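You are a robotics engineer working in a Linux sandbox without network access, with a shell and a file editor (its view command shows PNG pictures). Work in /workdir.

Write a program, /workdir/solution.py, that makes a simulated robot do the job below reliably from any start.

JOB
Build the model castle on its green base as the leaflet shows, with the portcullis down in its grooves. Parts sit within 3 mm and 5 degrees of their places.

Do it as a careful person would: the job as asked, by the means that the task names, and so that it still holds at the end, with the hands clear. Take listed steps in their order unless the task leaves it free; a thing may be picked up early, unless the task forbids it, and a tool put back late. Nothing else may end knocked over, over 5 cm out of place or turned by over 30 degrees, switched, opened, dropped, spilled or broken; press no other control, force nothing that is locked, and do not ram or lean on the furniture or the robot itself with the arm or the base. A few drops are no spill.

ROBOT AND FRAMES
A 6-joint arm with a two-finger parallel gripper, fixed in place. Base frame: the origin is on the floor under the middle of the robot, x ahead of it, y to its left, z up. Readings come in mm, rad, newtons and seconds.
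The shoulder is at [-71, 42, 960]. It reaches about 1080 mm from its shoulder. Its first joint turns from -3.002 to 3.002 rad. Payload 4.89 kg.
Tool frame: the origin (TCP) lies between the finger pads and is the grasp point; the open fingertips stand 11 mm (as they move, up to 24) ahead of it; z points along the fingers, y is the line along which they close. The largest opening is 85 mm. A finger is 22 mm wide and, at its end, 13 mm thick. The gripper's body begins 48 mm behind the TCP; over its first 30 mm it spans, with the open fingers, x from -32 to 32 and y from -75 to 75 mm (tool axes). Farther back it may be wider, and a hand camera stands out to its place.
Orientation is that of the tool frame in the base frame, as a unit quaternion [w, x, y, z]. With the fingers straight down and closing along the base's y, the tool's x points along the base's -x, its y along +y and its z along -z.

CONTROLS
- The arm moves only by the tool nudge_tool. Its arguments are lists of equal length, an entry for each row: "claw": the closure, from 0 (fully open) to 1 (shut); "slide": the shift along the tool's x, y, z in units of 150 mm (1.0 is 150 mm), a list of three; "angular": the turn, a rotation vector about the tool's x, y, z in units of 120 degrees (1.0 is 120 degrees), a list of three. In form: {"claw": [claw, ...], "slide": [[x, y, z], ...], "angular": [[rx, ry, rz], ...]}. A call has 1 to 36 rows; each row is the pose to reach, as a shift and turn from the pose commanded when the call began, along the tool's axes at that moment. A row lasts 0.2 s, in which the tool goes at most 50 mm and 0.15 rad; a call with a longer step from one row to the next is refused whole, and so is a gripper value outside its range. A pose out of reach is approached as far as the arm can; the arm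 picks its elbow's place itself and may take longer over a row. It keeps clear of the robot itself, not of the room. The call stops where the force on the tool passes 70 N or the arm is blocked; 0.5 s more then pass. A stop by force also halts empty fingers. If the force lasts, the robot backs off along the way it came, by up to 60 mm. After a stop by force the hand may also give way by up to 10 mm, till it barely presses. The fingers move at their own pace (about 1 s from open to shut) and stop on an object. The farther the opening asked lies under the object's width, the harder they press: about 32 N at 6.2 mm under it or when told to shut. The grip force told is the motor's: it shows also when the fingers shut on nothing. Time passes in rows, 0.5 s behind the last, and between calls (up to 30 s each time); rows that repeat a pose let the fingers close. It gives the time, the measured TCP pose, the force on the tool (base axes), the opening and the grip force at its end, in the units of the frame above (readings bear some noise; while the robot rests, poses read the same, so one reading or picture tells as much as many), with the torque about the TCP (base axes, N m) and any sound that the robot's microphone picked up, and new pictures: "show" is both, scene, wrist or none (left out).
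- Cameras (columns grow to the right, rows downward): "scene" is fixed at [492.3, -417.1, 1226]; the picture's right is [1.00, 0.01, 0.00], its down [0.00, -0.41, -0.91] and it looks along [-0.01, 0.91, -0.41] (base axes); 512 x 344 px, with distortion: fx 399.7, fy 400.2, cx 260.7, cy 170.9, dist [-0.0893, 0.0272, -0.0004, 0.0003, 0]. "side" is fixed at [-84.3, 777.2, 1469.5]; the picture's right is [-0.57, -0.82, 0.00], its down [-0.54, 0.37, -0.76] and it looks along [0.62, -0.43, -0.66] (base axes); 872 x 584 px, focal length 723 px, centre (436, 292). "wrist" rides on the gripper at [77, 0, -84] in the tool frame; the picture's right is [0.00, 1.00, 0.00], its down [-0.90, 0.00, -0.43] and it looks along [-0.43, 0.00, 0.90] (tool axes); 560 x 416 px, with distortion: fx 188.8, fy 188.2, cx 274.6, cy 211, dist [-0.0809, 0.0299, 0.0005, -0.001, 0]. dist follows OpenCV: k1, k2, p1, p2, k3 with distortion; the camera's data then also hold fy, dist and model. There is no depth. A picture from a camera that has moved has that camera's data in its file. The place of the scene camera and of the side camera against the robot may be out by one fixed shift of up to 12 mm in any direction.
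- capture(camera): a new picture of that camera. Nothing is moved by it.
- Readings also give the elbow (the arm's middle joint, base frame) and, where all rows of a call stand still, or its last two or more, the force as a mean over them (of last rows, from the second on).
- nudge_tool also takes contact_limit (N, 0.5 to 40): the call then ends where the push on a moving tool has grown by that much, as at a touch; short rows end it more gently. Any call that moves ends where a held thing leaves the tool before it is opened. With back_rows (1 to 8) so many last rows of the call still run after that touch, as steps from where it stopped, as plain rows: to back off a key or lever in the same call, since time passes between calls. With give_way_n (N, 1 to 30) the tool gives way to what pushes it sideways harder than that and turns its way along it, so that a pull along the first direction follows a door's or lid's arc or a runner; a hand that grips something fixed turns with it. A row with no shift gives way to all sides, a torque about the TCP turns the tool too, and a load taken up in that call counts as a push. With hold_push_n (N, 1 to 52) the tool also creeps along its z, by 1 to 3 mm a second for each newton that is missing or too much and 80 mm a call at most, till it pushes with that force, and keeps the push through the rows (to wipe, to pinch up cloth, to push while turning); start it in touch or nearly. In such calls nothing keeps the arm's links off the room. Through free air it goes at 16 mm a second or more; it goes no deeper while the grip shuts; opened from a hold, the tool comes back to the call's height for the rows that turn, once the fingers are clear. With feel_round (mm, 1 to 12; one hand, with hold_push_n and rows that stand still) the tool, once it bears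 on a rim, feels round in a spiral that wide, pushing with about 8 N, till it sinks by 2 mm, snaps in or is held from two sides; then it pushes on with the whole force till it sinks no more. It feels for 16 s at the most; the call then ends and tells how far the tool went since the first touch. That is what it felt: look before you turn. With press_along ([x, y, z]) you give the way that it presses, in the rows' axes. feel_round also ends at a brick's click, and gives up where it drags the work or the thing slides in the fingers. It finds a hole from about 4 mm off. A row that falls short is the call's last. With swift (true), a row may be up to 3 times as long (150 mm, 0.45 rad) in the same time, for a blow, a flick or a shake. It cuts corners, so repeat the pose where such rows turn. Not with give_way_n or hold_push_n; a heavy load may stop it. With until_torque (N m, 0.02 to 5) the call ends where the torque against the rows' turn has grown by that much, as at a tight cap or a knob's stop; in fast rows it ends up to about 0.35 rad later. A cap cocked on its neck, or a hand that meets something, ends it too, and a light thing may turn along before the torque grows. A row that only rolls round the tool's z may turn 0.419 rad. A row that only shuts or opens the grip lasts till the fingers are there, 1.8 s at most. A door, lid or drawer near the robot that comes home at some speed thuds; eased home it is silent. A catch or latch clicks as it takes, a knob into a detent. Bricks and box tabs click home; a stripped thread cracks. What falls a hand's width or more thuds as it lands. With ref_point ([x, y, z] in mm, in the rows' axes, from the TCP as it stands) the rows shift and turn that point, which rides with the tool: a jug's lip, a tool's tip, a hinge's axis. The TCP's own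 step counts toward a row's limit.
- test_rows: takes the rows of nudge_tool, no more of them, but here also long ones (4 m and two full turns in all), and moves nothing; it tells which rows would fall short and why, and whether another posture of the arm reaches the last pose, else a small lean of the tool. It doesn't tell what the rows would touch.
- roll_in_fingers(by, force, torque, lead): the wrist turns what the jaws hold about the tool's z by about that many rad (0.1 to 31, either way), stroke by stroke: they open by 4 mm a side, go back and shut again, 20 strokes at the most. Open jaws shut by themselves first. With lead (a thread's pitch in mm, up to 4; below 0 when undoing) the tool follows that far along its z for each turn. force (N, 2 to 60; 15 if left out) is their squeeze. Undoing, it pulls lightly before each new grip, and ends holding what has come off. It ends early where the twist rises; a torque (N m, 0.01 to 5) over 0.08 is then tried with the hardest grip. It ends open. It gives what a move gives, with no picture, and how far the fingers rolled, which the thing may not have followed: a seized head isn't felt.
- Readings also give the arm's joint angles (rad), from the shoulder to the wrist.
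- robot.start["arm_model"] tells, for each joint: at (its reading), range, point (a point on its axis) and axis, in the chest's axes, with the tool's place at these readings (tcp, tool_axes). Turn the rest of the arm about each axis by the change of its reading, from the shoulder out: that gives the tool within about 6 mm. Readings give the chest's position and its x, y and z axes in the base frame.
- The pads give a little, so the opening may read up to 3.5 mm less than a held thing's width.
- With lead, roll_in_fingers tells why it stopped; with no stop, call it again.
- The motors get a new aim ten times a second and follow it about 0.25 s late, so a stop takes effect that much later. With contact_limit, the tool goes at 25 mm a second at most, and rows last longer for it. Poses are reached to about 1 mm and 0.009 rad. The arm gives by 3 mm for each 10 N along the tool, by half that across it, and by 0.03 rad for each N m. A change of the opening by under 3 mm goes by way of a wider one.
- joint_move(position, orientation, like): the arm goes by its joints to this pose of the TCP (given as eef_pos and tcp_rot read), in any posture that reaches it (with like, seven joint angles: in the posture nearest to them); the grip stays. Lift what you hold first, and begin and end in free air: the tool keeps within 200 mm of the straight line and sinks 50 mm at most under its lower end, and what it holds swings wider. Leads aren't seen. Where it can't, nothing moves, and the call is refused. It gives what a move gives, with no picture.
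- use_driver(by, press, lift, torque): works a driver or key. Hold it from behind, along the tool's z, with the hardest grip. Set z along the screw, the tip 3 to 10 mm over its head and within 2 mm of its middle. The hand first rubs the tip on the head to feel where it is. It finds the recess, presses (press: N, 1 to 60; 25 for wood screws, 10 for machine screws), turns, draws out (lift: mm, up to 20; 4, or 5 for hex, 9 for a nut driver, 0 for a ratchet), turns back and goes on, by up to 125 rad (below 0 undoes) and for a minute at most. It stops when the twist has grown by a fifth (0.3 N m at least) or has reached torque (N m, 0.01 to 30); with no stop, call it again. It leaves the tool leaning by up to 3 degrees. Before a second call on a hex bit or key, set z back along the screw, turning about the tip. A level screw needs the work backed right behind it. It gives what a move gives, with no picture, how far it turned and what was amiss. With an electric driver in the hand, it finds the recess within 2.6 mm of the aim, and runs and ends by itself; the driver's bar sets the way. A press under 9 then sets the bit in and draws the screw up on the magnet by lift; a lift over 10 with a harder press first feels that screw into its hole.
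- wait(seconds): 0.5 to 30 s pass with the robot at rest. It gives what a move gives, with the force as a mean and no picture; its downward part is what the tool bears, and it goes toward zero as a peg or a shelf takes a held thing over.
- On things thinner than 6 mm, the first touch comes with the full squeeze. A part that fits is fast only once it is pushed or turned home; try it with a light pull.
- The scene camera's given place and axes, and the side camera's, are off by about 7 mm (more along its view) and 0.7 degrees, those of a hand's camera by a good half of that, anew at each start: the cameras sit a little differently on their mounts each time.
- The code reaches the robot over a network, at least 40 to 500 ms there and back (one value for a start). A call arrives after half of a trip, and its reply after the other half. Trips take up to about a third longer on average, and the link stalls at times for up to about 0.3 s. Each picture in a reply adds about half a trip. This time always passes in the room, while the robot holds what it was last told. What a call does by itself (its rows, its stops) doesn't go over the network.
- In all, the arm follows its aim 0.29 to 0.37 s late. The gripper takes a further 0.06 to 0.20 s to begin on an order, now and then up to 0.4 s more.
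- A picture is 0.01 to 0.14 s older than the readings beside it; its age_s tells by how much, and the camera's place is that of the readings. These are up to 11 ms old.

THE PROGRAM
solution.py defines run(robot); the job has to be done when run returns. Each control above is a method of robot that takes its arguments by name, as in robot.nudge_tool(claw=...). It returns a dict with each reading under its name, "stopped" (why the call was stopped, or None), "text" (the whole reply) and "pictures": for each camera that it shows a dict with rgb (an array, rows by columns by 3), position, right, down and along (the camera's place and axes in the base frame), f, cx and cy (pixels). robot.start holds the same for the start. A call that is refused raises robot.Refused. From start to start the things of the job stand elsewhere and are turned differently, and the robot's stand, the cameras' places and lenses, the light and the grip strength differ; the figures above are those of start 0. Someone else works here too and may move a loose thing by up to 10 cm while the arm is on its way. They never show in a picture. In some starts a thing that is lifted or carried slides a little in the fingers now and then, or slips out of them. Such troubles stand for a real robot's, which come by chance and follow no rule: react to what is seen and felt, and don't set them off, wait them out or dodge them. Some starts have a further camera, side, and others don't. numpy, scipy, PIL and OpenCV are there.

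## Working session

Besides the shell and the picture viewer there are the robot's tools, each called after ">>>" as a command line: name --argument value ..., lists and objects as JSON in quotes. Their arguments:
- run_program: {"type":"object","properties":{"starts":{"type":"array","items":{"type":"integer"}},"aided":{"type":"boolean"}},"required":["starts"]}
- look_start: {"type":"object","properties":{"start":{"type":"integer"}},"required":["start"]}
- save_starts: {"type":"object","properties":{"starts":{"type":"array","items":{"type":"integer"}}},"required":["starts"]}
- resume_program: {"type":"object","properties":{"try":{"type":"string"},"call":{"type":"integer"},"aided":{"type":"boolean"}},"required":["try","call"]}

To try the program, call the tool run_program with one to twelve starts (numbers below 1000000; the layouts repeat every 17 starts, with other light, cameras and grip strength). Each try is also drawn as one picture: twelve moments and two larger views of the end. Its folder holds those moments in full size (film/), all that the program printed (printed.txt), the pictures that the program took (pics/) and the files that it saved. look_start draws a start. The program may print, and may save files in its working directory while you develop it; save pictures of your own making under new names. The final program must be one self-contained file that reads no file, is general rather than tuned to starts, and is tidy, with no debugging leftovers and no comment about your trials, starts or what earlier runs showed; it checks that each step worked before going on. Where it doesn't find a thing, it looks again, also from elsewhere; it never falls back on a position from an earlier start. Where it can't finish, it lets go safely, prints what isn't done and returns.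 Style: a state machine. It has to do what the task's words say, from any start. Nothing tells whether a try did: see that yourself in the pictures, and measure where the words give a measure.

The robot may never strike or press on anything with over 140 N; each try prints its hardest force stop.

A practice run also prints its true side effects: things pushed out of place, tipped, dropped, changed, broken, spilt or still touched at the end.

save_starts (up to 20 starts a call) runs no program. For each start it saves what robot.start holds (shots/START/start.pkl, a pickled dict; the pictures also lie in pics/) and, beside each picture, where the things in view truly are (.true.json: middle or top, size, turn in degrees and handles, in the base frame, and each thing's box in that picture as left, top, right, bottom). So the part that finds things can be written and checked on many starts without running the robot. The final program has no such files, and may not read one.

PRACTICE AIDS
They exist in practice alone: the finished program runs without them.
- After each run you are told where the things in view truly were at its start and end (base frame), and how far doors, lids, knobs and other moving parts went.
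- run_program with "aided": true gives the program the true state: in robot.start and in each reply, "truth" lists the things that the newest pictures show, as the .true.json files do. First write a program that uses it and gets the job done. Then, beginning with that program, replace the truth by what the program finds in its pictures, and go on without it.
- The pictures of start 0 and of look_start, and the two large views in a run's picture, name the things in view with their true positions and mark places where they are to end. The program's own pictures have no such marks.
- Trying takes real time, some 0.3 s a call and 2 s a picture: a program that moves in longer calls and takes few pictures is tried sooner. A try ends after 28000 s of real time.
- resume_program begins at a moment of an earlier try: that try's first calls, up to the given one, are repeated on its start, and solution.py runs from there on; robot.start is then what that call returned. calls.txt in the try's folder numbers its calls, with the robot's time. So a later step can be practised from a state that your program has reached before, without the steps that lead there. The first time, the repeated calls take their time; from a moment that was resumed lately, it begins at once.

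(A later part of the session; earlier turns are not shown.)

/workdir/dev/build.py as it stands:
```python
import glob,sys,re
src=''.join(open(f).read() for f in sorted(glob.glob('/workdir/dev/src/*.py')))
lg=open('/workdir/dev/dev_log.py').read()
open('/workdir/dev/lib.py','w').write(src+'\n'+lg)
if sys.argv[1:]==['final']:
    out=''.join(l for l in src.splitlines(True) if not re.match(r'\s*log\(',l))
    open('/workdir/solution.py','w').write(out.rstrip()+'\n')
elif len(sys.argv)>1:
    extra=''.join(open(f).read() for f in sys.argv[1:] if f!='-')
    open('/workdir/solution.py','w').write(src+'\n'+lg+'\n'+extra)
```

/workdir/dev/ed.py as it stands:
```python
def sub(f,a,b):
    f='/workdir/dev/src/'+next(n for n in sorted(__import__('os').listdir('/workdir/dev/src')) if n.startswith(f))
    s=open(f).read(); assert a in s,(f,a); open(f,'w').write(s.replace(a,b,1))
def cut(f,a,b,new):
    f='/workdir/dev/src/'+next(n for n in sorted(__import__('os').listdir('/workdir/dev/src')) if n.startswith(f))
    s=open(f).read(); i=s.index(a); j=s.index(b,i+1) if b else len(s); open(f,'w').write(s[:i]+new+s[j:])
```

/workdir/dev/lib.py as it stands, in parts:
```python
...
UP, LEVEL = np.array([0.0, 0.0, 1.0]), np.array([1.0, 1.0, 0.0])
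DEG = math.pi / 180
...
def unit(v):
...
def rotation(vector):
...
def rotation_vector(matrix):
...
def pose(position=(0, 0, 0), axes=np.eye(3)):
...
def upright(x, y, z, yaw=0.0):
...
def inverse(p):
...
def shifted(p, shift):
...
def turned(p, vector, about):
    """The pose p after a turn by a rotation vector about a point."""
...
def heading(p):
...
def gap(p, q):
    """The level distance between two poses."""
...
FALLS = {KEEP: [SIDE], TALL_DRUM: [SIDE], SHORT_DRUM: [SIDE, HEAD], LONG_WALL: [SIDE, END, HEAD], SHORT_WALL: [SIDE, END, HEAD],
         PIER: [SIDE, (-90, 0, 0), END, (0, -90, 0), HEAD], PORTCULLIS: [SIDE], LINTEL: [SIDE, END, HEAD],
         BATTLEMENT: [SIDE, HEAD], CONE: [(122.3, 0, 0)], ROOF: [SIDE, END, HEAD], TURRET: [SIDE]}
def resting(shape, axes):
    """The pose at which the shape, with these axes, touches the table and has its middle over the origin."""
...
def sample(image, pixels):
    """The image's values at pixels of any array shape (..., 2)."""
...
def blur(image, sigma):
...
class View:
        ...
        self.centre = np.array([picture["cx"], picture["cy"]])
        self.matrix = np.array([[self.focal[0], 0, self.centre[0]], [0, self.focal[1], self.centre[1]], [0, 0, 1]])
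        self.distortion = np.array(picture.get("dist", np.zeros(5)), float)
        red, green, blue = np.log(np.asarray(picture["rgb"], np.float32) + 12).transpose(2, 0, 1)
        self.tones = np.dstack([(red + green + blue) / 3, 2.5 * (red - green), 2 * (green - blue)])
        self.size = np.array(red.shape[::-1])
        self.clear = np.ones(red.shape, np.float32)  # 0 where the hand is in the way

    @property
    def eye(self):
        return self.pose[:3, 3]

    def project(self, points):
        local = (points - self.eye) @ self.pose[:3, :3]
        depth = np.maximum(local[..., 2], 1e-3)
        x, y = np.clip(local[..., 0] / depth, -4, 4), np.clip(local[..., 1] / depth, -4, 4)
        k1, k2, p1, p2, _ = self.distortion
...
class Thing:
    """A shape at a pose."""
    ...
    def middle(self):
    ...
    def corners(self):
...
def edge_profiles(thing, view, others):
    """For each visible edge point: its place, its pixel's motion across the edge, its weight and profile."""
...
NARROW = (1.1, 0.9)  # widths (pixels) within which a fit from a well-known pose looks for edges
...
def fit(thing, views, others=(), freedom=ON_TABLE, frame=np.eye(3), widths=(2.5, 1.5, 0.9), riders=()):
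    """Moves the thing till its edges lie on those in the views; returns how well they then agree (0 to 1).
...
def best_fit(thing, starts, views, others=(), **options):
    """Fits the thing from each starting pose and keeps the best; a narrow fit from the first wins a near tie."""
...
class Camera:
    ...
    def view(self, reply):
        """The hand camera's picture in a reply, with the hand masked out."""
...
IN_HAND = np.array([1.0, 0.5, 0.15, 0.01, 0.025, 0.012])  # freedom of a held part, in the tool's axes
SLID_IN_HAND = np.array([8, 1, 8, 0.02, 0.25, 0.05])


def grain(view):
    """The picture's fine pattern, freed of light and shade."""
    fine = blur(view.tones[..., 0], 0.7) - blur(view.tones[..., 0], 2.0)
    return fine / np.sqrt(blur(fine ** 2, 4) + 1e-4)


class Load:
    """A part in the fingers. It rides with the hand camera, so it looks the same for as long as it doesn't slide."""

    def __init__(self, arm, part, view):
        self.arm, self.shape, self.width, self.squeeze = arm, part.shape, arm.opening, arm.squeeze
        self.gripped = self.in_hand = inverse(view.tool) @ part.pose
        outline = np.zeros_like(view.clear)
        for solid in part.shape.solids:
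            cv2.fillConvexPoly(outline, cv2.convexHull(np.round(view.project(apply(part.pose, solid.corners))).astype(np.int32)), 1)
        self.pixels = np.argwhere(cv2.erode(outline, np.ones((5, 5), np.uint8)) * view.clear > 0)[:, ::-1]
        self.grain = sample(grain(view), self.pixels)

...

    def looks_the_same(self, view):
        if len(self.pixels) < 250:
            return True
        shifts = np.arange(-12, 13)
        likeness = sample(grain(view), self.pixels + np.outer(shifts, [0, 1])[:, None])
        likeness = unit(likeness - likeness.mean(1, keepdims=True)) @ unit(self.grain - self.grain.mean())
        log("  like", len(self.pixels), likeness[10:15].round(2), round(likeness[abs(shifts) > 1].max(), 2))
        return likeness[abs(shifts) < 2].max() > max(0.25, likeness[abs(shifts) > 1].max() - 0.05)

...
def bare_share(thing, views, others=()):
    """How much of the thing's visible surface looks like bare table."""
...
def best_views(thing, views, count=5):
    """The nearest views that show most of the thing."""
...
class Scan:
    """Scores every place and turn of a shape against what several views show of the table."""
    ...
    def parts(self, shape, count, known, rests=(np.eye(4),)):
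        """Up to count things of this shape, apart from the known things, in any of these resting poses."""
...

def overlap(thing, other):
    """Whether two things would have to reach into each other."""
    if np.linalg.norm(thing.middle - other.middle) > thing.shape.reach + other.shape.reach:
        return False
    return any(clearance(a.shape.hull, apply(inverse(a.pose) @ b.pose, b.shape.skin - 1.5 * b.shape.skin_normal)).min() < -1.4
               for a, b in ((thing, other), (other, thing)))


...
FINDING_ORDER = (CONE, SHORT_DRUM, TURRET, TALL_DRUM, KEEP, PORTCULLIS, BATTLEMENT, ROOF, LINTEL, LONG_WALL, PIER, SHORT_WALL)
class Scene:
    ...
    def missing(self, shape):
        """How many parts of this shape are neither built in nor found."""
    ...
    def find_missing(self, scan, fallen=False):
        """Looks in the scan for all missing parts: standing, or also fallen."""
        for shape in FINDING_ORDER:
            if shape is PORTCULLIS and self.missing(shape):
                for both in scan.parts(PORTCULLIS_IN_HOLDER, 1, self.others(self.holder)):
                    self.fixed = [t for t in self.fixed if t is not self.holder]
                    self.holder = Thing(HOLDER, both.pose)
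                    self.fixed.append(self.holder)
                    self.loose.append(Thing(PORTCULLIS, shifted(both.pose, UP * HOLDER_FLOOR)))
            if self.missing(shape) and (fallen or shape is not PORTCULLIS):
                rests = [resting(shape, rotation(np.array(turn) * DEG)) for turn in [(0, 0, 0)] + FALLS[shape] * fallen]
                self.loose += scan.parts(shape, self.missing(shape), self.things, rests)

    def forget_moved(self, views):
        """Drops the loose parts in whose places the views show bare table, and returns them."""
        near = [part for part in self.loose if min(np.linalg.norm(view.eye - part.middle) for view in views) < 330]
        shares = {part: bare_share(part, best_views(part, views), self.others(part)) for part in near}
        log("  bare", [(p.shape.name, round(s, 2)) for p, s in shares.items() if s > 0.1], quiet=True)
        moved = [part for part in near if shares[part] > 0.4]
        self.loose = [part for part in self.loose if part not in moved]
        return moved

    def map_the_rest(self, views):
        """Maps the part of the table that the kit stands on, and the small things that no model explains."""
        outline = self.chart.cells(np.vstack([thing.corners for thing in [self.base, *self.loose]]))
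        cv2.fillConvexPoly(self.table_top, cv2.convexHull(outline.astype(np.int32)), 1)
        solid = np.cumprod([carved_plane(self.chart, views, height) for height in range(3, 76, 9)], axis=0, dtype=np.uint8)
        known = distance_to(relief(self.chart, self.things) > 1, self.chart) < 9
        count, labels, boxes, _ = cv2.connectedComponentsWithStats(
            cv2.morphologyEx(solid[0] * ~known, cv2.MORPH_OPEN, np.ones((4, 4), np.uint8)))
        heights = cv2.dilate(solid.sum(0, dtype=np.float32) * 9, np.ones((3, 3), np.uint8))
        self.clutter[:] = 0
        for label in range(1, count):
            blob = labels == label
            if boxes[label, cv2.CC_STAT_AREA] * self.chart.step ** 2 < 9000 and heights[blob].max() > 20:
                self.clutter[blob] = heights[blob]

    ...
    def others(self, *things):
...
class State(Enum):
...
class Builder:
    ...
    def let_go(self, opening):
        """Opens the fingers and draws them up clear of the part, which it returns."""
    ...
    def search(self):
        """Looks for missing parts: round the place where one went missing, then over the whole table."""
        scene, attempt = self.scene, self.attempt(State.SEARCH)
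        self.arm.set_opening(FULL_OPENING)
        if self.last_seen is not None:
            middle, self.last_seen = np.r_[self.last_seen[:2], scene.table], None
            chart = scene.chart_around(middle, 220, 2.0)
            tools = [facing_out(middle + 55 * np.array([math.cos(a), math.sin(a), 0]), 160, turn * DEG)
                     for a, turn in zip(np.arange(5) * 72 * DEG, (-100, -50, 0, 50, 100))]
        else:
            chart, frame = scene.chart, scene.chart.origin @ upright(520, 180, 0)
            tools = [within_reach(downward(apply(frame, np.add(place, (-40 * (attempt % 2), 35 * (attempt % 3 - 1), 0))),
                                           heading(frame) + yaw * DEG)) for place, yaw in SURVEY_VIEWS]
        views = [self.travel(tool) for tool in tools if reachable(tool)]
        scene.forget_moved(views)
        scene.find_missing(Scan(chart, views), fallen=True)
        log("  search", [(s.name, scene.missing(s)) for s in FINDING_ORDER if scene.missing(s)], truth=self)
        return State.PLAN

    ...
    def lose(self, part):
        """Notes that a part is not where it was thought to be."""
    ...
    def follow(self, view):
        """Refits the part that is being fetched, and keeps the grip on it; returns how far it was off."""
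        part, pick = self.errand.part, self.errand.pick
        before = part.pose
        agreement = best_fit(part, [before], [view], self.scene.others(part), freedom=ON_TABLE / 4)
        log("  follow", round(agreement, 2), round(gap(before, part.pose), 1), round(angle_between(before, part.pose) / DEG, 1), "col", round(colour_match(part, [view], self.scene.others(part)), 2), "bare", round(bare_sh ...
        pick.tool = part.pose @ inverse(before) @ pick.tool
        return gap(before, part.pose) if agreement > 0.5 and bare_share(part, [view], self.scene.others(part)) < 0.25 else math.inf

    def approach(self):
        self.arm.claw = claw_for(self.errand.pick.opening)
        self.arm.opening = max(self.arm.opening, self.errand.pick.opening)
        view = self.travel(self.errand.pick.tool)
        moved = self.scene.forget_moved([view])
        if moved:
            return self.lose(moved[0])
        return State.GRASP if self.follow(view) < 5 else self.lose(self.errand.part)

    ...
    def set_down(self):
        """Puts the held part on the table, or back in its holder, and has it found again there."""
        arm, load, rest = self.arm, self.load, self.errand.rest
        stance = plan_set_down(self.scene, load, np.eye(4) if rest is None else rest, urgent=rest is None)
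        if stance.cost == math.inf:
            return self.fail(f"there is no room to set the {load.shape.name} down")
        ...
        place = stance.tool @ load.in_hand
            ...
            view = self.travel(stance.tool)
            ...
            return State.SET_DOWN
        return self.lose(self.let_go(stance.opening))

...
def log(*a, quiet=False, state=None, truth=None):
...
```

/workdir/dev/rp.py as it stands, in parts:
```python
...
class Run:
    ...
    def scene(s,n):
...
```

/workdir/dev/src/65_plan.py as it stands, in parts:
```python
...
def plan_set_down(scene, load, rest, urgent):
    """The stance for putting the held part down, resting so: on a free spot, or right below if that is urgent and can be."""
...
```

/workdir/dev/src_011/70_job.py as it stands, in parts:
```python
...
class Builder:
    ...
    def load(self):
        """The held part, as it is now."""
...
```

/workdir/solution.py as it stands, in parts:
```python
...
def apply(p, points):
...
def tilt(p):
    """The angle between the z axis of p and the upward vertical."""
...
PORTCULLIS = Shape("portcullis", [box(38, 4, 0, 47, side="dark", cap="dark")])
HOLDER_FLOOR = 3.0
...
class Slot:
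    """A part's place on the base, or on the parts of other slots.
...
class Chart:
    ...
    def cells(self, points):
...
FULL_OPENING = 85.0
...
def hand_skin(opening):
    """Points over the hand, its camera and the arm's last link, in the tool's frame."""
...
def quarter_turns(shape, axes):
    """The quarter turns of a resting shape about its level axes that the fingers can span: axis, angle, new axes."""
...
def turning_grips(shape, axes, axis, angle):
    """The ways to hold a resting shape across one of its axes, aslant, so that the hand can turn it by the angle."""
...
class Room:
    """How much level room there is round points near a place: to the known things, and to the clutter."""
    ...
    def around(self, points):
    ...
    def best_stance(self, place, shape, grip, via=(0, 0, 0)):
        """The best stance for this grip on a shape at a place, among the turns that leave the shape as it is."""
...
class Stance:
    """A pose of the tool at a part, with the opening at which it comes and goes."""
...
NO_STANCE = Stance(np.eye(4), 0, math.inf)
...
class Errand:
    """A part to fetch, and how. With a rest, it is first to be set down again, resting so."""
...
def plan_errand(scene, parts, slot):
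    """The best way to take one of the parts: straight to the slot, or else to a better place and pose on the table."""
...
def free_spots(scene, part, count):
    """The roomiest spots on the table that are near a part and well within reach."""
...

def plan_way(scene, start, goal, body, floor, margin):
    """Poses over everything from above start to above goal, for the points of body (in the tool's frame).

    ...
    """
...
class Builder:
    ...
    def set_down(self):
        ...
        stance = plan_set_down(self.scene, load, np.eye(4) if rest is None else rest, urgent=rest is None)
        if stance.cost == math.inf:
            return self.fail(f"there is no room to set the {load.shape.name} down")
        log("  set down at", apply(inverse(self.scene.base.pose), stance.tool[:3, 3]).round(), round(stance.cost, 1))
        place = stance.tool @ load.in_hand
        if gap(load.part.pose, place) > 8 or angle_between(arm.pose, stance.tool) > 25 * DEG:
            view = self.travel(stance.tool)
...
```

```bash
cd /workdir/dev; cp -r src src_012; cat > e5.py <<'E'
from ed import *
# slide detector
cut('45','def grain(view):','class Load:','''def patterns(view):
    """The picture's grain and its level edges, both freed of light and shade."""
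    fine = blur(view.tones[..., 0], 0.7) - blur(view.tones[..., 0], 2.0)
    ledges = cv2.blur(np.linalg.norm(np.gradient(blur(view.tones * np.float32([1, 0.5, 0.5]), 0.7), axis=0), axis=2), (3, 1))
    ledges /= blur(ledges, 3) + 0.012
    return fine / np.sqrt(blur(fine ** 2, 4) + 1e-4), ledges - blur(ledges, 2.5)


''')
cut('45','        self.pixels = np.argwhere','    @property','''        masks = cv2.erode(outline, np.ones((5, 5))), cv2.dilate(cv2.erode(outline, np.ones((1, 3))), np.ones((5, 1)))
        self.pixels = [np.argwhere(mask * view.clear > 0)[:, ::-1] for mask in masks]
        self.patterns = [sample(image, pixels) for image, pixels in zip(patterns(view), self.pixels)]

''')
cut('45','    def looks_the_same',None,'''    def likeness(self, view):
        """How well the part's pattern matches where it was, and at best higher or lower in the picture."""
        if len(self.pixels[0]) < 250:
            return 1.0, 0.0
        shifts, match = np.arange(-20, 21), 0
        for image, pixels, before in zip(patterns(view), self.pixels, self.patterns):
            now = sample(image, pixels + np.outer(shifts, [0, 1])[:, None])
            match = match + unit(now - now.mean(1, keepdims=True)) @ unit(before - before.mean()) / 2
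        return match[abs(shifts) < 2].max(), match[abs(shifts) > 1].max()

    def track(self, view, others):
        """Refits the part to the view, and returns whether it is still held as it was gripped."""
        held, slid = (Thing(self.shape, view.tool @ self.gripped) for _ in range(2))
        frame, (here, elsewhere) = view.tool[:3, :3], self.likeness(view)
        agreement = fit(held, [view], others, IN_HAND, frame, NARROW)
        firm = self.arm.squeeze > 0.6 * self.squeeze and elsewhere < here + 0.17
        if not firm or here < 0.25:
            starts = [shifted(turned(slid.pose, frame[:, 1] * turn, view.tool[:3, 3]), -UP * drop)
                      for drop in (0, -6, 3, 6, 10, 14, 19) for turn in (0, -0.15, 0.15)]
            firm &= best_fit(slid, starts, [view], others, freedom=SLID_IN_HAND, frame=frame) < agreement + 0.1
        self.in_hand = inverse(view.tool) @ (held if firm else slid).pose
        log("  in hand" if firm else "  SLID", f"{agreement:.2f}", (self.in_hand - self.gripped)[:3, 3].round(1), (rotation_vector((self.in_hand @ inverse(self.gripped))[:3, :3]) / DEG).round(1), self.arm.squeeze, f"like {here:.2f} {elsewhere:.2f}")
        return firm


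''')
sub('45','SLID_IN_HAND = np.array([8, 1, 8, 0.02, 0.25, 0.05])','SLID_IN_HAND = np.array([2.5, 0.7, 4, 0.015, 0.2, 0.03])')
# rivals
sub('55','def overlap(thing, other):','''def rests_of(shape):
    """The poses in which a shape can rest: upright first, then fallen."""
    return [resting(shape, rotation(np.array(turn) * DEG)) for turn in [(0, 0, 0), *FALLS[shape]]]


def support(thing, views, others):
    """Fits the thing, and returns by how many pixels' worth its edges show better than they would by chance."""
    agreement = fit(thing, views, others) - 0.5 * bare_share(thing, views, others)
    return (agreement - 0.5) * sum(edge_profiles(thing, view, others)[2].sum() for view in views)


def rivals(thing):
    """The thing in each way that it could rest on its spot, square to how it seems to rest."""
    x, y, _ = thing.pose[:3, np.argmin(abs(thing.pose[2, :2]))]
    spot = (*thing.middle[:2], thing.corners[:, 2].min())
    return [Thing(thing.shape, upright(*spot, math.atan2(y, x) + turn * DEG) @ rest)
            for rest in rests_of(thing.shape) for turn in (0, 90, 180, 270)]


def overlap(thing, other):''')
sub('60','''                rests = [resting(shape, rotation(np.array(turn) * DEG)) for turn in [(0, 0, 0)] + FALLS[shape] * fallen]
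                self.loose += scan.parts(shape, self.missing(shape), self.things, rests)''','''                self.loose += scan.parts(shape, self.missing(shape), self.things, rests_of(shape)[:None if fallen else 1])''')
cut('60','    def forget_moved','    def map_the_rest','''    def moved(self, views):
        """The loose parts in whose places the views show bare table."""
        near = [part for part in self.loose if min(np.linalg.norm(view.eye - part.middle) for view in views) < 330]
        return [part for part in near if bare_share(part, best_views(part, views), self.others(part)) > 0.45]

    def review(self, scan):
        """Brings the loose parts up to date with a scan: those that no longer fit are looked for like missing ones."""
        doubtful, moved = [], self.moved(scan.views)
        for part in self.loose:
            views, trial = [v for v in best_views(part, scan.views) if np.linalg.norm(v.eye - part.middle) < 330], Thing(part.shape, part.pose)
            if len(views) > 1 and part not in moved:
                agreement = best_fit(trial, [part.pose], views, self.others(part))
                log("  review", part.shape.name, len(views), round(agreement, 2), round(gap(trial.pose, part.pose), 1), quiet=True)
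                if agreement > 0.66:
                    part.pose = trial.pose
                else:
                    doubtful.append(part)
        self.loose = [part for part in self.loose if part not in doubtful + moved]
        self.find_missing(scan, fallen=True)
        for part in doubtful:
            if self.missing(part.shape) and not any(overlap(part, other) for other in self.loose):
                self.loose.append(part)

''')
sub('70','''        scene.forget_moved(views)
        scene.find_missing(Scan(chart, views), fallen=True)
''','''        scene.review(Scan(chart, views))
''')
sub('70','''if scene.missing(s)], truth=self)
        return State.PLAN''','''if scene.missing(s)], truth=self)
        return State.SEARCH if chart is not scene.chart and any(map(scene.missing, FINDING_ORDER)) else State.PLAN''')
sub('70','moved = self.scene.forget_moved([view])','moved = self.scene.moved([view])')
sub('70','agreement > 0.5 and bare_share(part, [view], self.scene.others(part)) < 0.25 else','agreement > 0.5 + 0.6 * bare_share(part, [view], self.scene.others(part)) else')
sub('70','''        return self.lose(self.let_go(stance.opening))''','''        part = self.let_go(stance.opening)
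        part.pose = upright(*part.middle[:2], self.scene.table, heading(place @ inverse(rest))) @ rest
        self.scene.loose.append(part)
        self.last_seen = part.middle
        return State.SEARCH''')
sub('70','''        arm, load, rest = self.arm, self.load, self.errand.rest
        stance = plan_set_down(self.scene, load, np.eye(4) if rest is None else rest, urgent=rest is None)''','''        arm, load, planned = self.arm, self.load, self.errand.rest is not None
        rest = self.errand.rest if planned else rests_of(load.shape)[0]
        stance = plan_set_down(self.scene, load, rest, urgent=not planned)''')
E
python3 e5.py; grep -n "def plan_set_down" -A22 src/65_plan.py | head -5
```

```text
180:def plan_set_down(scene, load, rest, urgent):
181-    """The stance for putting the held part down, resting so: on a free spot, or right below if that is urgent and can be."""
182-    part, grip = load.part, load.grip
183-    if part.shape is PORTCULLIS and scene.holder:
184-        place = shifted(scene.holder.pose, UP * HOLDER_FLOOR)
```

```bash
cd /workdir/dev; cat > e6.py <<'E'
from ed import *
cut('65','def plan_set_down','def plan_way','''def plan_set_down(scene, load, rest, urgent):
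    """The stance and the place for putting the held part down, resting so: on a free spot, or right below if that is urgent."""
    part, grip = load.part, load.grip
    if part.shape is PORTCULLIS and scene.holder:
        place = shifted(scene.holder.pose, UP * HOLDER_FLOOR)
        stance = Room(scene, place[:3, 3]).best_stance(place, PORTCULLIS, grip)
        return stance, stance.tool @ load.in_hand
    below = np.r_[part.middle[:2], scene.table]
    spots = [below] if urgent and sample(scene.table_top, scene.chart.cells(below)) else []
    hand = np.vstack([hand_skin(round(grip.width)), hand_skin(min(FULL_OPENING, round(grip.width + 22)))])
    spare = max(0, 2.0 - apply(rest @ grip.tool, hand)[:, 2].min())
    choices = [(NO_STANCE, rest)]
    for spot in [*spots, *free_spots(scene, part, 4)]:
        room = Room(scene, spot)
        for turn in np.arange(-180, 180, 15) * DEG:
            place = upright(*spot, heading(part.pose @ inverse(rest)) + turn) @ rest
            stance = room.stance(shifted(place @ grip.tool, UP * spare), grip.width)
            free = room.around(apply(place, part.shape.skin) + 3 * UP).min()
            if free > 2.5:
                effort = (np.linalg.norm(spot - below) + 60 * abs(turn)) * (0.2 if urgent else 0.003)
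                choices.append((Stance(stance.tool, stance.opening, stance.cost + 60 / min(free, 30) + effort), place))
    return min(choices, key=lambda choice: choice[0].cost)


''')
cut('70','        arm, load, planned =','        if stance.cost == math.inf','''        arm, load, rest = self.arm, self.load, self.errand.rest
        stance, place = plan_set_down(self.scene, load, np.eye(4) if rest is None else rest, urgent=rest is None)
''')
sub('70','''        place = stance.tool @ load.in_hand
''','')
sub('70','''        part.pose = upright(*part.middle[:2], self.scene.table, heading(place @ inverse(rest))) @ rest
''','''        part.pose = place
''')
sub('55','''def overlap(thing, other):''','''def confirm(thing, views, others):
    """Returns whether the views bear out how the thing seems to rest; if they don't, it gets the best rival's pose."""
    supports = {rival: support(rival, views, others) for rival in rivals(thing)}
    best, own = max(supports, key=supports.get), support(Thing(thing.shape, thing.pose), views, others)
    log("  confirm", thing.shape.name, round(tilt(thing.pose) / DEG), round(own), [(round(tilt(r.pose) / DEG), round(supports[r])) for r in sorted(supports, key=supports.get, reverse=True)[:6]])
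    if supports[best] < 1.15 * own:
        return True
    thing.pose = best.pose
    return False


def overlap(thing, other):''')
sub('60','''        doubtful, moved = [], self.moved(scan.views)
''','''        doubtful, moved, known = [], self.moved(scan.views), list(self.loose)
''')
sub('60','''        for part in doubtful:
''','''        for part in self.loose:
            if part not in known and part.shape is not PORTCULLIS:
                confirm(part, best_views(part, scan.views), self.others(part))
        for part in doubtful:
''')
E
python3 e6.py; cat > stress.py <<'E'
import random
_B=Builder
class Builder(_B):
    """lay each kind of part on its side, then stand it up again"""
    def plan(self):
        sc=self.scene
        if not hasattr(self,'todo'):
            self.rng=random.Random(int(abs(sc.base.pose[0,3])*100)); self.todo=[s for s in FINDING_ORDER if s is not PORTCULLIS]; self.rng.shuffle(self.todo); self.cur=None; self.sab=False; self.todo=self.todo[:8]
        if self.last_seen is not None: return State.SEARCH
        while True:
            if self.cur is None:
                if not self.todo: return State.DONE
                self.cur=self.todo.pop(); self.slot=Slot(self.cur,next(s for s in sc.slots if s.shape is self.cur).seat); self.left=self.rng.choice([1,1,2]); self.count=0
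            parts=[p for p in sc.loose if p.shape is self.cur]; self.count+=1
            if not parts or self.count>7: log('  STRESS FAIL',self.cur.name); self.cur=None; continue
            if self.left:
                self.left-=1; part=max(parts,key=lambda p:round(tilt(p.pose),1)); room=Room(sc,part.middle,without=part); axes=part.pose[:3,:3]; opts=[]
                for axis,angle,new in quarter_turns(self.cur,axes):
                    if new[2,2]>axes[2,2]+.1: continue
                    es=[Errand(part,pk,g.width,g.cost+pk.cost,resting(self.cur,new)) for g in turning_grips(self.cur,axes,axis,angle) for pk in [room.stance(part.pose@g.tool,g.width)]]
                    if es and min(es,key=cost_of).cost<math.inf: opts.append(min(es,key=cost_of))
                if not opts: log('  STRESS cannot topple',self.cur.name); self.left=0; continue
                self.errand=self.rng.choice(opts); self.sab=True; log('  STRESS topple',self.cur.name,'to up axis',self.errand.rest[2,:3].round(1)); return State.APPROACH
            lying=[p for p in parts if tilt(p.pose)>.2]
            if not lying: log('  STRESS upright',self.cur.name,'missing',sc.missing(self.cur),truth=self); self.cur=None; continue
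            self.errand=plan_errand(sc,lying,self.slot); self.sab=False
            log('  STRESS erect',self.cur.name,'up axis',lying[0].pose[2,:3].round(1),'cost',round(self.errand.cost,1))
            if self.errand.cost==math.inf: log('  STRESS FAIL no grip',self.cur.name); self.cur=None; continue
            return State.APPROACH
    def set_down(self):
        nxt=_B.set_down(self)
        if self.load is None and self.scene.loose[-1].shape is self.cur:
            p=self.scene.loose[-1]; self.robot.calls[-1][2]['expect']=(p.shape.name,p.pose.copy())
            if self.sab: self.scene.loose.pop()
        return nxt
    def fail(self,trouble):
        log('  STRESS FAIL',trouble)
        if self.load or not self.scene: return _B.fail(self,trouble)
        self.cur=None; self.last_seen=None; return State.PLAN
E
python3 build.py stress.py; python3 -c "import ast;ast.parse(open('/workdir/solution.py').read())"; python3 t15.py 19 2>&1 | tail -3
```

```text
    st=plan_set_down(S,fake_load(e),e.rest,False);e.part.pose=st.tool@inverse(e.pick.tool)@e.part.pose;S.loose.append(e.part)
                                                              ^^^^^^^
AttributeError: 'tuple' object has no attribute 'tool'
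```

>>> run_program --starts '[10,25,23]' --aided true

```text
start 10: the program ran to its end; ended at 73 s after 32 calls; force stops 0; side effects: none; picture: runs/013_start10/film.png
truly, at the start (base frame, mm): castle base middle [555.0, 357.0, 752.0], turned -45.0 degrees; tall tower drum middle [643.0, 503.0, 768.0], turned 106.0 degrees; tall tower drum middle [547.0, 593.0, 768.0], turned -67.0 degrees; tall tower drum middle [837.0, 352.0, 768.0], turned -125.0 degrees; tall tower drum middle [799.0, 442.0, 768.0], turned 67.0 degrees; short tower drum middle [477.0, 656.0, 757.0], turned -169.0 degrees; red cone roof middle [411.0, 599.0, 761.0], turned -154.0 degrees; round battlement middle [339.0, 466.0, 749.0], turned 121.0 degrees; short castle wall middle [447.0, 735.0, 761.0], turned 176.0 degrees; gate pier middle [389.0, 420.0, 767.0], turned -48.0 degrees; short tower drum middle [856.0, 263.0, 757.0], turned 16.0 degrees; red cone roof middle [724.0, 303.0, 761.0], turned -132.0 degrees; round battlement middle [632.0, 132.0, 749.0], turned 11.0 degrees; short castle wall middle [697.0, 188.0, 761.0], turned -171.0 degrees; gate pier middle [781.0, 230.0, 767.0], turned -57.0 degrees; long castle wall middle [708.0, 530.0, 761.0], turned 122.0 degrees
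truly, at the end (base frame, mm): castle base middle [555.0, 357.0, 752.0], turned -45.0 degrees; tall tower drum middle [643.0, 503.0, 768.0], turned 106.0 degrees; tall tower drum middle [547.0, 593.0, 768.0], turned -67.0 degrees; tall tower drum middle [837.0, 352.0, 768.0], turned -125.0 degrees; tall tower drum middle [799.0, 442.0, 768.0], turned 67.0 degrees; short tower drum middle [477.0, 656.0, 757.0], turned -169.0 degrees; red cone roof middle [411.0, 599.0, 761.0], turned -154.0 degrees; round battlement middle [339.0, 466.0, 749.0], turned 121.0 degrees; short castle wall middle [447.0, 735.0, 761.0], turned 176.0 degrees; gate pier middle [389.0, 420.0, 767.0], turned -48.0 degrees; short tower drum middle [856.0, 263.0, 757.0], turned 16.0 degrees; red cone roof middle [724.0, 303.0, 761.0], turned -132.0 degrees; round battlement middle [632.0, 132.0, 749.0], turned 11.0 degrees; short castle wall middle [697.0, 188.0, 761.0], turned -171.0 degrees; gate pier middle [781.0, 230.0, 767.0], turned -57.0 degrees; long castle wall middle [708.0, 530.0, 761.0], turned 122.0 degrees

start 25: the program ran to its end; ended at 73 s after 33 calls; force stops 0; side effects: none; picture: runs/013_start25/film.png
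truly, at the start (base frame, mm): castle base middle [554.0, 425.0, 752.0], turned -50.0 degrees; tall tower drum middle [494.0, 691.0, 768.0], turned 132.0 degrees; tall tower drum middle [532.0, 743.0, 768.0], turned -161.0 degrees; tall tower drum middle [802.0, 498.0, 768.0], turned 129.0 degrees; tall tower drum middle [890.0, 437.0, 768.0], turned 58.0 degrees; short tower drum middle [429.0, 847.0, 757.0], turned 128.0 degrees; red cone roof middle [590.0, 706.0, 761.0], turned -144.0 degrees; round battlement middle [370.0, 592.0, 749.0], turned 34.0 degrees; short castle wall middle [399.0, 652.0, 761.0], turned -39.0 degrees; gate pier middle [364.0, 514.0, 767.0], turned 43.0 degrees; short tower drum middle [831.0, 325.0, 757.0], turned -127.0 degrees; red cone roof middle [744.0, 362.0, 761.0], turned -138.0 degrees; round battlement middle [718.0, 229.0, 749.0], turned -16.0 degrees; short castle wall middle [786.0, 287.0, 761.0], turned 125.0 degrees; gate pier middle [767.0, 553.0, 767.0], turned -172.0 degrees; long castle wall middle [689.0, 634.0, 761.0], turned -49.0 degrees
truly, at the end (base frame, mm): castle base middle [554.0, 425.0, 752.0], turned -50.0 degrees; tall tower drum middle [494.0, 691.0, 768.0], turned 132.0 degrees; tall tower drum middle [532.0, 743.0, 768.0], turned -161.0 degrees; tall tower drum middle [802.0, 498.0, 768.0], turned 129.0 degrees; tall tower drum middle [890.0, 437.0, 768.0], turned 58.0 degrees; short tower drum middle [429.0, 847.0, 757.0], turned 128.0 degrees; red cone roof middle [590.0, 706.0, 761.0], turned -144.0 degrees; round battlement middle [370.0, 592.0, 749.0], turned 34.0 degrees; short castle wall middle [399.0, 652.0, 761.0], turned -39.0 degrees; gate pier middle [364.0, 514.0, 767.0],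 turned 43.0 degrees; short tower drum middle [831.0, 325.0, 757.0], turned -127.0 degrees; red cone roof middle [744.0, 362.0, 761.0], turned -138.0 degrees; round battlement middle [718.0, 229.0, 749.0], turned -16.0 degrees; short castle wall middle [786.0, 287.0, 761.0], turned 125.0 degrees; gate pier middle [767.0, 553.0, 767.0], turned -172.0 degrees; long castle wall middle [689.0, 634.0, 761.0], turned -49.0 degrees

start 23: the program ran to its end; ended at 78 s after 33 calls; force stops 0; side effects: none; picture: runs/013_start23/film.png
truly, at the start (base frame, mm): castle base middle [430.0, 388.0, 752.0], turned -39.0 degrees; tall tower drum middle [444.0, 696.0, 768.0], turned -91.0 degrees; tall tower drum middle [345.0, 691.0, 768.0], turned -137.0 degrees; tall tower drum middle [829.0, 394.0, 768.0], turned -49.0 degrees; tall tower drum middle [752.0, 431.0, 768.0], turned 142.0 degrees; short tower drum middle [408.0, 781.0, 757.0], turned -145.0 degrees; red cone roof middle [394.0, 632.0, 761.0], turned -43.0 degrees; round battlement middle [259.0, 470.0, 749.0], turned 174.0 degrees; short castle wall middle [278.0, 585.0, 761.0], turned -136.0 degrees; gate pier middle [632.0, 552.0, 767.0], turned 125.0 degrees; short tower drum middle [627.0, 296.0, 757.0], turned 130.0 degrees; red cone roof middle [704.0, 333.0, 761.0], turned -176.0 degrees; round battlement middle [568.0, 159.0, 749.0], turned 169.0 degrees; short castle wall middle [605.0, 246.0, 761.0], turned 142.0 degrees; gate pier middle [525.0, 233.0, 767.0], turned 34.0 degrees; long castle wall middle [525.0, 615.0, 761.0], turned -37.0 degrees
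truly, at the end (base frame, mm): castle base middle [430.0, 388.0, 752.0], turned -39.0 degrees; tall tower drum middle [444.0, 696.0, 768.0], turned -91.0 degrees; tall tower drum middle [345.0, 691.0, 768.0], turned -137.0 degrees; tall tower drum middle [829.0, 394.0, 768.0], turned -49.0 degrees; tall tower drum middle [752.0, 431.0, 768.0], turned 142.0 degrees; short tower drum middle [408.0, 781.0, 757.0], turned -145.0 degrees; red cone roof middle [394.0, 632.0, 761.0], turned -43.0 degrees; round battlement middle [259.0, 470.0, 749.0], turned 174.0 degrees; short castle wall middle [278.0, 585.0, 761.0], turned -136.0 degrees; gate pier middle [632.0, 552.0, 767.0], turned 125.0 degrees; short tower drum middle [627.0, 296.0, 757.0], turned 130.0 degrees; red cone roof middle [704.0, 333.0, 761.0], turned -176.0 degrees; round battlement middle [568.0, 159.0, 749.0], turned 169.0 degrees; short castle wall middle [605.0, 246.0, 761.0], turned 142.0 degrees; gate pier middle [525.0, 233.0, 767.0], turned 34.0 degrees; long castle wall middle [525.0, 615.0, 761.0], turned -37.0 degrees
```

```bash
cd /workdir/dev; tail -12 ../runs/013_start10/out.txt | cut -c1-200
```

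```text
  File "solution.py", line 1837, in log
    if state is not None: snap(state,a[1])
                          ~~~~^^^^^^^^^^^^
  File "solution.py", line 1832, in snap
    slot=job.slot and sc.slots.index(job.slot),part=job.errand and T(job.errand.part),pick=job.errand and job.errand.pick.tool,width=job.errand and job.errand.width)
                      ~~~~~~~~~~~~~~^^^^^^^^^^
ValueError: Slot(shape=<<run_path>.Shape object at 0x7fa1f8675640>, seat=array([[  1.,   0.,   0.,   0.],
       [  0.,   1.,   0.,   4.],
       [  0.,   0.,   1., 101.],
       [  0.,   0.,   0.,   1.]]), on=(), via=(0, 0, 0), depth=7.0, slack=2.4, part=None) is not in list

cpu 80 calls 32
```

```bash
cd /workdir/dev; sed -i 's/self.slot=Slot(self.cur,next(s for s in sc.slots if s.shape is self.cur).seat);/self.slot=next(s for s in sc.slots if s.shape is self.cur); self.slot.on=();/' stress.py; python3 build.py stress.py
```

```text
(no output)
```

>>> run_program --starts '[10,25]' --aided true

```text
start 10: the program ran to its end; ended at 252 s after 74 calls; force stops 0; side effects: none; picture: runs/014_start10/film.png
truly, at the start (base frame, mm): castle base middle [555.0, 357.0, 752.0], turned -45.0 degrees; tall tower drum middle [643.0, 503.0, 768.0], turned 106.0 degrees; tall tower drum middle [547.0, 593.0, 768.0], turned -67.0 degrees; tall tower drum middle [837.0, 352.0, 768.0], turned -125.0 degrees; tall tower drum middle [799.0, 442.0, 768.0], turned 67.0 degrees; short tower drum middle [477.0, 656.0, 757.0], turned -169.0 degrees; red cone roof middle [411.0, 599.0, 761.0], turned -154.0 degrees; round battlement middle [339.0, 466.0, 749.0], turned 121.0 degrees; short castle wall middle [447.0, 735.0, 761.0], turned 176.0 degrees; gate pier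 middle [389.0, 420.0, 767.0], turned -48.0 degrees; short tower drum middle [856.0, 263.0, 757.0], turned 16.0 degrees; red cone roof middle [724.0, 303.0, 761.0], turned -132.0 degrees; round battlement middle [632.0, 132.0, 749.0], turned 11.0 degrees; short castle wall middle [697.0, 188.0, 761.0], turned -171.0 degrees; gate pier middle [781.0, 230.0, 767.0], turned -57.0 degrees; long castle wall middle [708.0, 530.0, 761.0], turned 122.0 degrees
truly, at the end (base frame, mm): castle base middle [555.0, 357.0, 752.0], turned -45.0 degrees; tall tower drum middle [648.0, 501.0, 768.0], turned 108.0 degrees; tall tower drum middle [547.0, 593.0, 768.0], turned -67.0 degrees; tall tower drum middle [837.0, 352.0, 768.0], turned -125.0 degrees; tall tower drum middle [799.0, 442.0, 768.0], turned 67.0 degrees; short tower drum middle [477.0, 656.0, 757.0], turned -169.0 degrees; red cone roof middle [411.0, 599.0, 761.0], turned -154.0 degrees; round battlement middle [339.0, 466.0, 749.0], turned 121.0 degrees; short castle wall middle [447.0, 735.0, 761.0], turned 176.0 degrees; gate pier middle [389.0, 420.0, 767.0], turned -48.0 degrees; short tower drum middle [856.0, 263.0, 757.0], turned 16.0 degrees; red cone roof middle [724.0, 303.0, 761.0], turned -132.0 degrees; round battlement middle [632.0, 132.0, 749.0], turned 11.0 degrees; short castle wall middle [697.0, 188.0, 761.0], turned -171.0 degrees; gate pier middle [781.0, 230.0, 767.0], turned -57.0 degrees; long castle wall middle [595.0, 556.0, 747.0], turned -145.0 degrees
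Stopped, since there is no room to set the tall drum down. Not built in: keep, tall drum, tall drum, tall drum, tall drum, long wall, short wall, short wall, gate pier, gate pier, portcullis, lintel, battlement, battlement, short drum, short drum, cone roof, cone roof, keep roof, turret

start 25: the program ran to its end; ended at 783 s after 282 calls; force stops 0; side effects: none; picture: runs/014_start25/film.png
truly, at the start (base frame, mm): castle base middle [554.0, 425.0, 752.0], turned -50.0 degrees; tall tower drum middle [494.0, 691.0, 768.0], turned 132.0 degrees; tall tower drum middle [532.0, 743.0, 768.0], turned -161.0 degrees; tall tower drum middle [802.0, 498.0, 768.0], turned 129.0 degrees; tall tower drum middle [890.0, 437.0, 768.0], turned 58.0 degrees; short tower drum middle [429.0, 847.0, 757.0], turned 128.0 degrees; red cone roof middle [590.0, 706.0, 761.0], turned -144.0 degrees; round battlement middle [370.0, 592.0, 749.0], turned 34.0 degrees; short castle wall middle [399.0, 652.0, 761.0], turned -39.0 degrees; gate pier middle [364.0, 514.0, 767.0], turned 43.0 degrees; short tower drum middle [831.0, 325.0, 757.0], turned -127.0 degrees; red cone roof middle [744.0, 362.0, 761.0], turned -138.0 degrees; round battlement middle [718.0, 229.0, 749.0], turned -16.0 degrees; short castle wall middle [786.0, 287.0, 761.0], turned 125.0 degrees; gate pier middle [767.0, 553.0, 767.0], turned -172.0 degrees; long castle wall middle [689.0, 634.0, 761.0], turned -49.0 degrees
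truly, at the end (base frame, mm): castle base middle [554.0, 425.0, 752.0], turned -50.0 degrees; tall tower drum middle [494.0, 691.0, 768.0], turned 132.0 degrees; tall tower drum middle [532.0, 743.0, 768.0], turned -161.0 degrees; tall tower drum middle [802.0, 498.0, 768.0], turned 129.0 degrees; tall tower drum middle [681.0, 493.0, 768.0], turned -66.0 degrees; short tower drum middle [429.0, 847.0, 757.0], turned 128.0 degrees; red cone roof middle [590.0, 706.0, 761.0], turned -144.0 degrees; round battlement middle [379.0, 600.0, 762.0], turned -102.0 degrees; short castle wall middle [399.0, 652.0, 761.0], turned -39.0 degrees; gate pier middle [355.0, 517.0, 767.0], turned 63.0 degrees; short tower drum middle [831.0, 325.0, 757.0], turned -127.0 degrees; red cone roof middle [744.0, 362.0, 761.0], turned -138.0 degrees; round battlement middle [718.0, 229.0, 749.0], turned -16.0 degrees; short castle wall middle [786.0, 287.0, 761.0], turned 125.0 degrees; gate pier middle [522.0, 606.0, 767.0], turned -10.0 degrees; long castle wall middle [396.0, 525.0, 747.0], turned -113.0 degrees
```

```bash
cd /workdir/dev; cat > st.sh <<'E'
for d in /workdir/runs/$1*; do echo "== $d"; grep -E "STRESS|confirm|search|no grasp|SLID|dropped|set down|Error|closed|File" $d/out.txt | sed 's/  */ /g; s/TRUTH.*//' | grep -v "search \[\]" | cut -c1-${2:-150}; done
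E
bash st.sh 014
```

```text
== /workdir/runs/014_start10
 STRESS topple long wall to up axis [-1. 0. -0.]
 closed 14.1 14.0 [-0.1 0.4 -0.1] [-1. -0.2 0.1]
 set down at [-113. 129. 73.] 5.2
 set down True [-1. -0.4 0.4]
 confirm long wall 90 559 [(90, 559), (90, 386), (90, -137), (90, -233), (180, -465), (180, -465)]
 STRESS topple long wall to up axis [-0. 0. -1.]
 confirm long wall 90 711 [(90, 711), (90, 361), (180, 58), (180, 58), (0, 26), (0, 26)]
 STRESS erect long wall up axis [0. 1. 0.] cost inf
 STRESS FAIL no grip long wall
 STRESS topple tall drum to up axis [ 0. -1. -0.]
 closed 40.2 40.229166666666664 [-0.6 0.1 -0.4] [ 0.1 -0.7 0.2]
 STRESS FAIL there is no room to set the tall drum down
 STRESS FAIL there is no room to set the tall drum down
== /workdir/runs/014_start25
 STRESS topple long wall to up axis [ 1. -0. -0.]
 closed 14.0 14.0 [ 0.2 -0.3 -0.2] [ 0.3 -0.5 1. ]
 set down at [-152. 81. 73.] 5.6
 SLID 0.49 [-12.7 0.1 -6.3] [ 0.5 -10.4 -1.1] 34.3 like 0.11 0.10
 set down True [ 0.6 -0.6 -18.6]
 set down at [-150. -39. 65.] 5.6
 set down True [-0.2 -0.3 -9.8]
 confirm turret 90 157 [(90, 157), (90, 35), (0, 16), (0, 16), (0, 16), (0, 16)]
 confirm long wall 90 747 [(90, 747), (90, 355), (180, -23), (180, -23), (0, -158), (0, -158)]
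 confirm gate pier 0 374 [(0, 374), (90, 244), (90, 235), (180, 218), (180, 170), (90, 169)]
 STRESS cannot topple long wall
 STRESS erect long wall up axis [0. 1. 0.] cost inf
 STRESS FAIL no grip long wall
 STRESS topple tall drum to up axis [-0. -1. -0.]
 closed 39.5 40.229166666666664 [-0.3 0.6 -0.1] [-0.1 -0.2 1.2]
 set down at [ 38. 139. 25.] 8.9
 set down True [ 0.9 -0.6 1. ]
 confirm tall drum 90 320 [(90, 320), (90, 291), (0, -15), (0, -15), (0, -15), (0, -15)]
 STRESS erect tall drum up axis [0. 1. 0.] cost 25.5
 closed 39.2 40.229166666666664 [-0.1 -0.3 -0.2] [ 0.1 -0.3 0.1]
 set down at [ 24. 142. 37.] 5.7
 set down True [-1.4 -0.1 -0.4]
 STRESS upright tall drum missing 0 
 STRESS topple turret to up axis [-1. -0. 0.]
 no grasp None [ 4.4 -4.8 -1. ]
 confirm turret 90 212 [(90, 212), (90, -20), (0, -74), (0, -74), (0, -74), (0, -74)]
 STRESS erect turret up axis [0. 1. 0.] cost inf
 STRESS FAIL no grip turret
 STRESS topple short drum to up axis [-0. -1. -0.]
 no grasp None [ 5.4 2.2 -1.9]
 confirm short drum 0 605 [(0, 605), (0, 605), (0, 605), (0, 605), (180, 147), (180, 147)]
 STRESS upright short drum missing 0 
 STRESS topple gate pier to up axis [ 1. 0. -0.]
 closed 18.1 18.0 [ 0.3 -0.3 -1. ] [ 0.1 -0.2 0.6]
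 set down at [-150. 84. 33.] 6.7
 set down True [-0.7 -0.4 1. ]
 confirm gate pier 90 328 [(90, 328), (90, 224), (0, 158), (180, 156), (180, 148), (0, 137)]
 STRESS erect gate pier up axis [1. 0. 0.] cost 24.2
 closed 18.0 18.0 [ 0.4 0.1 -0.5] [-0.6 0. 0.4]
 set down at [-152. 97. 37.] 9.1
 set down True [ 0.1 -0.3 -1.1]
 STRESS upright gate pier missing 0 
 STRESS topple battlement to up axis [-1. 0. 0.]
 closed 44.7 45.25781249999999 [-0.3 -0.4 -0.1] [ 0.4 -0.3 -0.4]
 set down at [-263. -34. 30.] 12.5
 set down True [-1.6 -0.6 -0.1]
 confirm battlement 90 241 [(90, 192), (90, 91), (180, -62), (180, -63), (180, -63), (180, -63)]
 STRESS erect battlement up axis [0.5 0.9 0. ] cost inf
 STRESS FAIL no grip battlement
 STRESS topple keep to up axis [ 0. 1. -0.]
 closed 42.2 42.0 [-0.1 0.5 0.5] [-1.1 -0.3 -0.6]
 set down at [159. -27. 30.] 10.3
 set down True [-0.3 -0.2 -0.9]
 confirm keep 90 492 [(90, 492), (90, 459), (90, 27), (0, -23), (0, -23), (0, -23)]
 STRESS topple keep to up axis [-1. -0. 0.]
 closed 76.7 77.0 [ 0.4 -0.2 -0.7] [ 0.4 -0.3 0.9]
 set down at [161. -17. 27.] 15.9
 set down True [-0.7 0.7 -0.6]
 confirm keep 90 465 [(90, 465), (90, 431), (90, -1), (0, -46), (0, -46), (0, -46)]
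 STRESS erect keep up axis [0. 1. 0.] cost 26.4
 closed 41.9 42.0 [-0.1 0.5 -0.4] [0.6 0.8 0.2]
 set down at [172. 31. 50.] 6.1
 set down True [-1.4 0.8 -1.5]
 STRESS upright keep missing 0 
 STRESS cannot topple cone roof
 STRESS upright cone roof missing 0 
```

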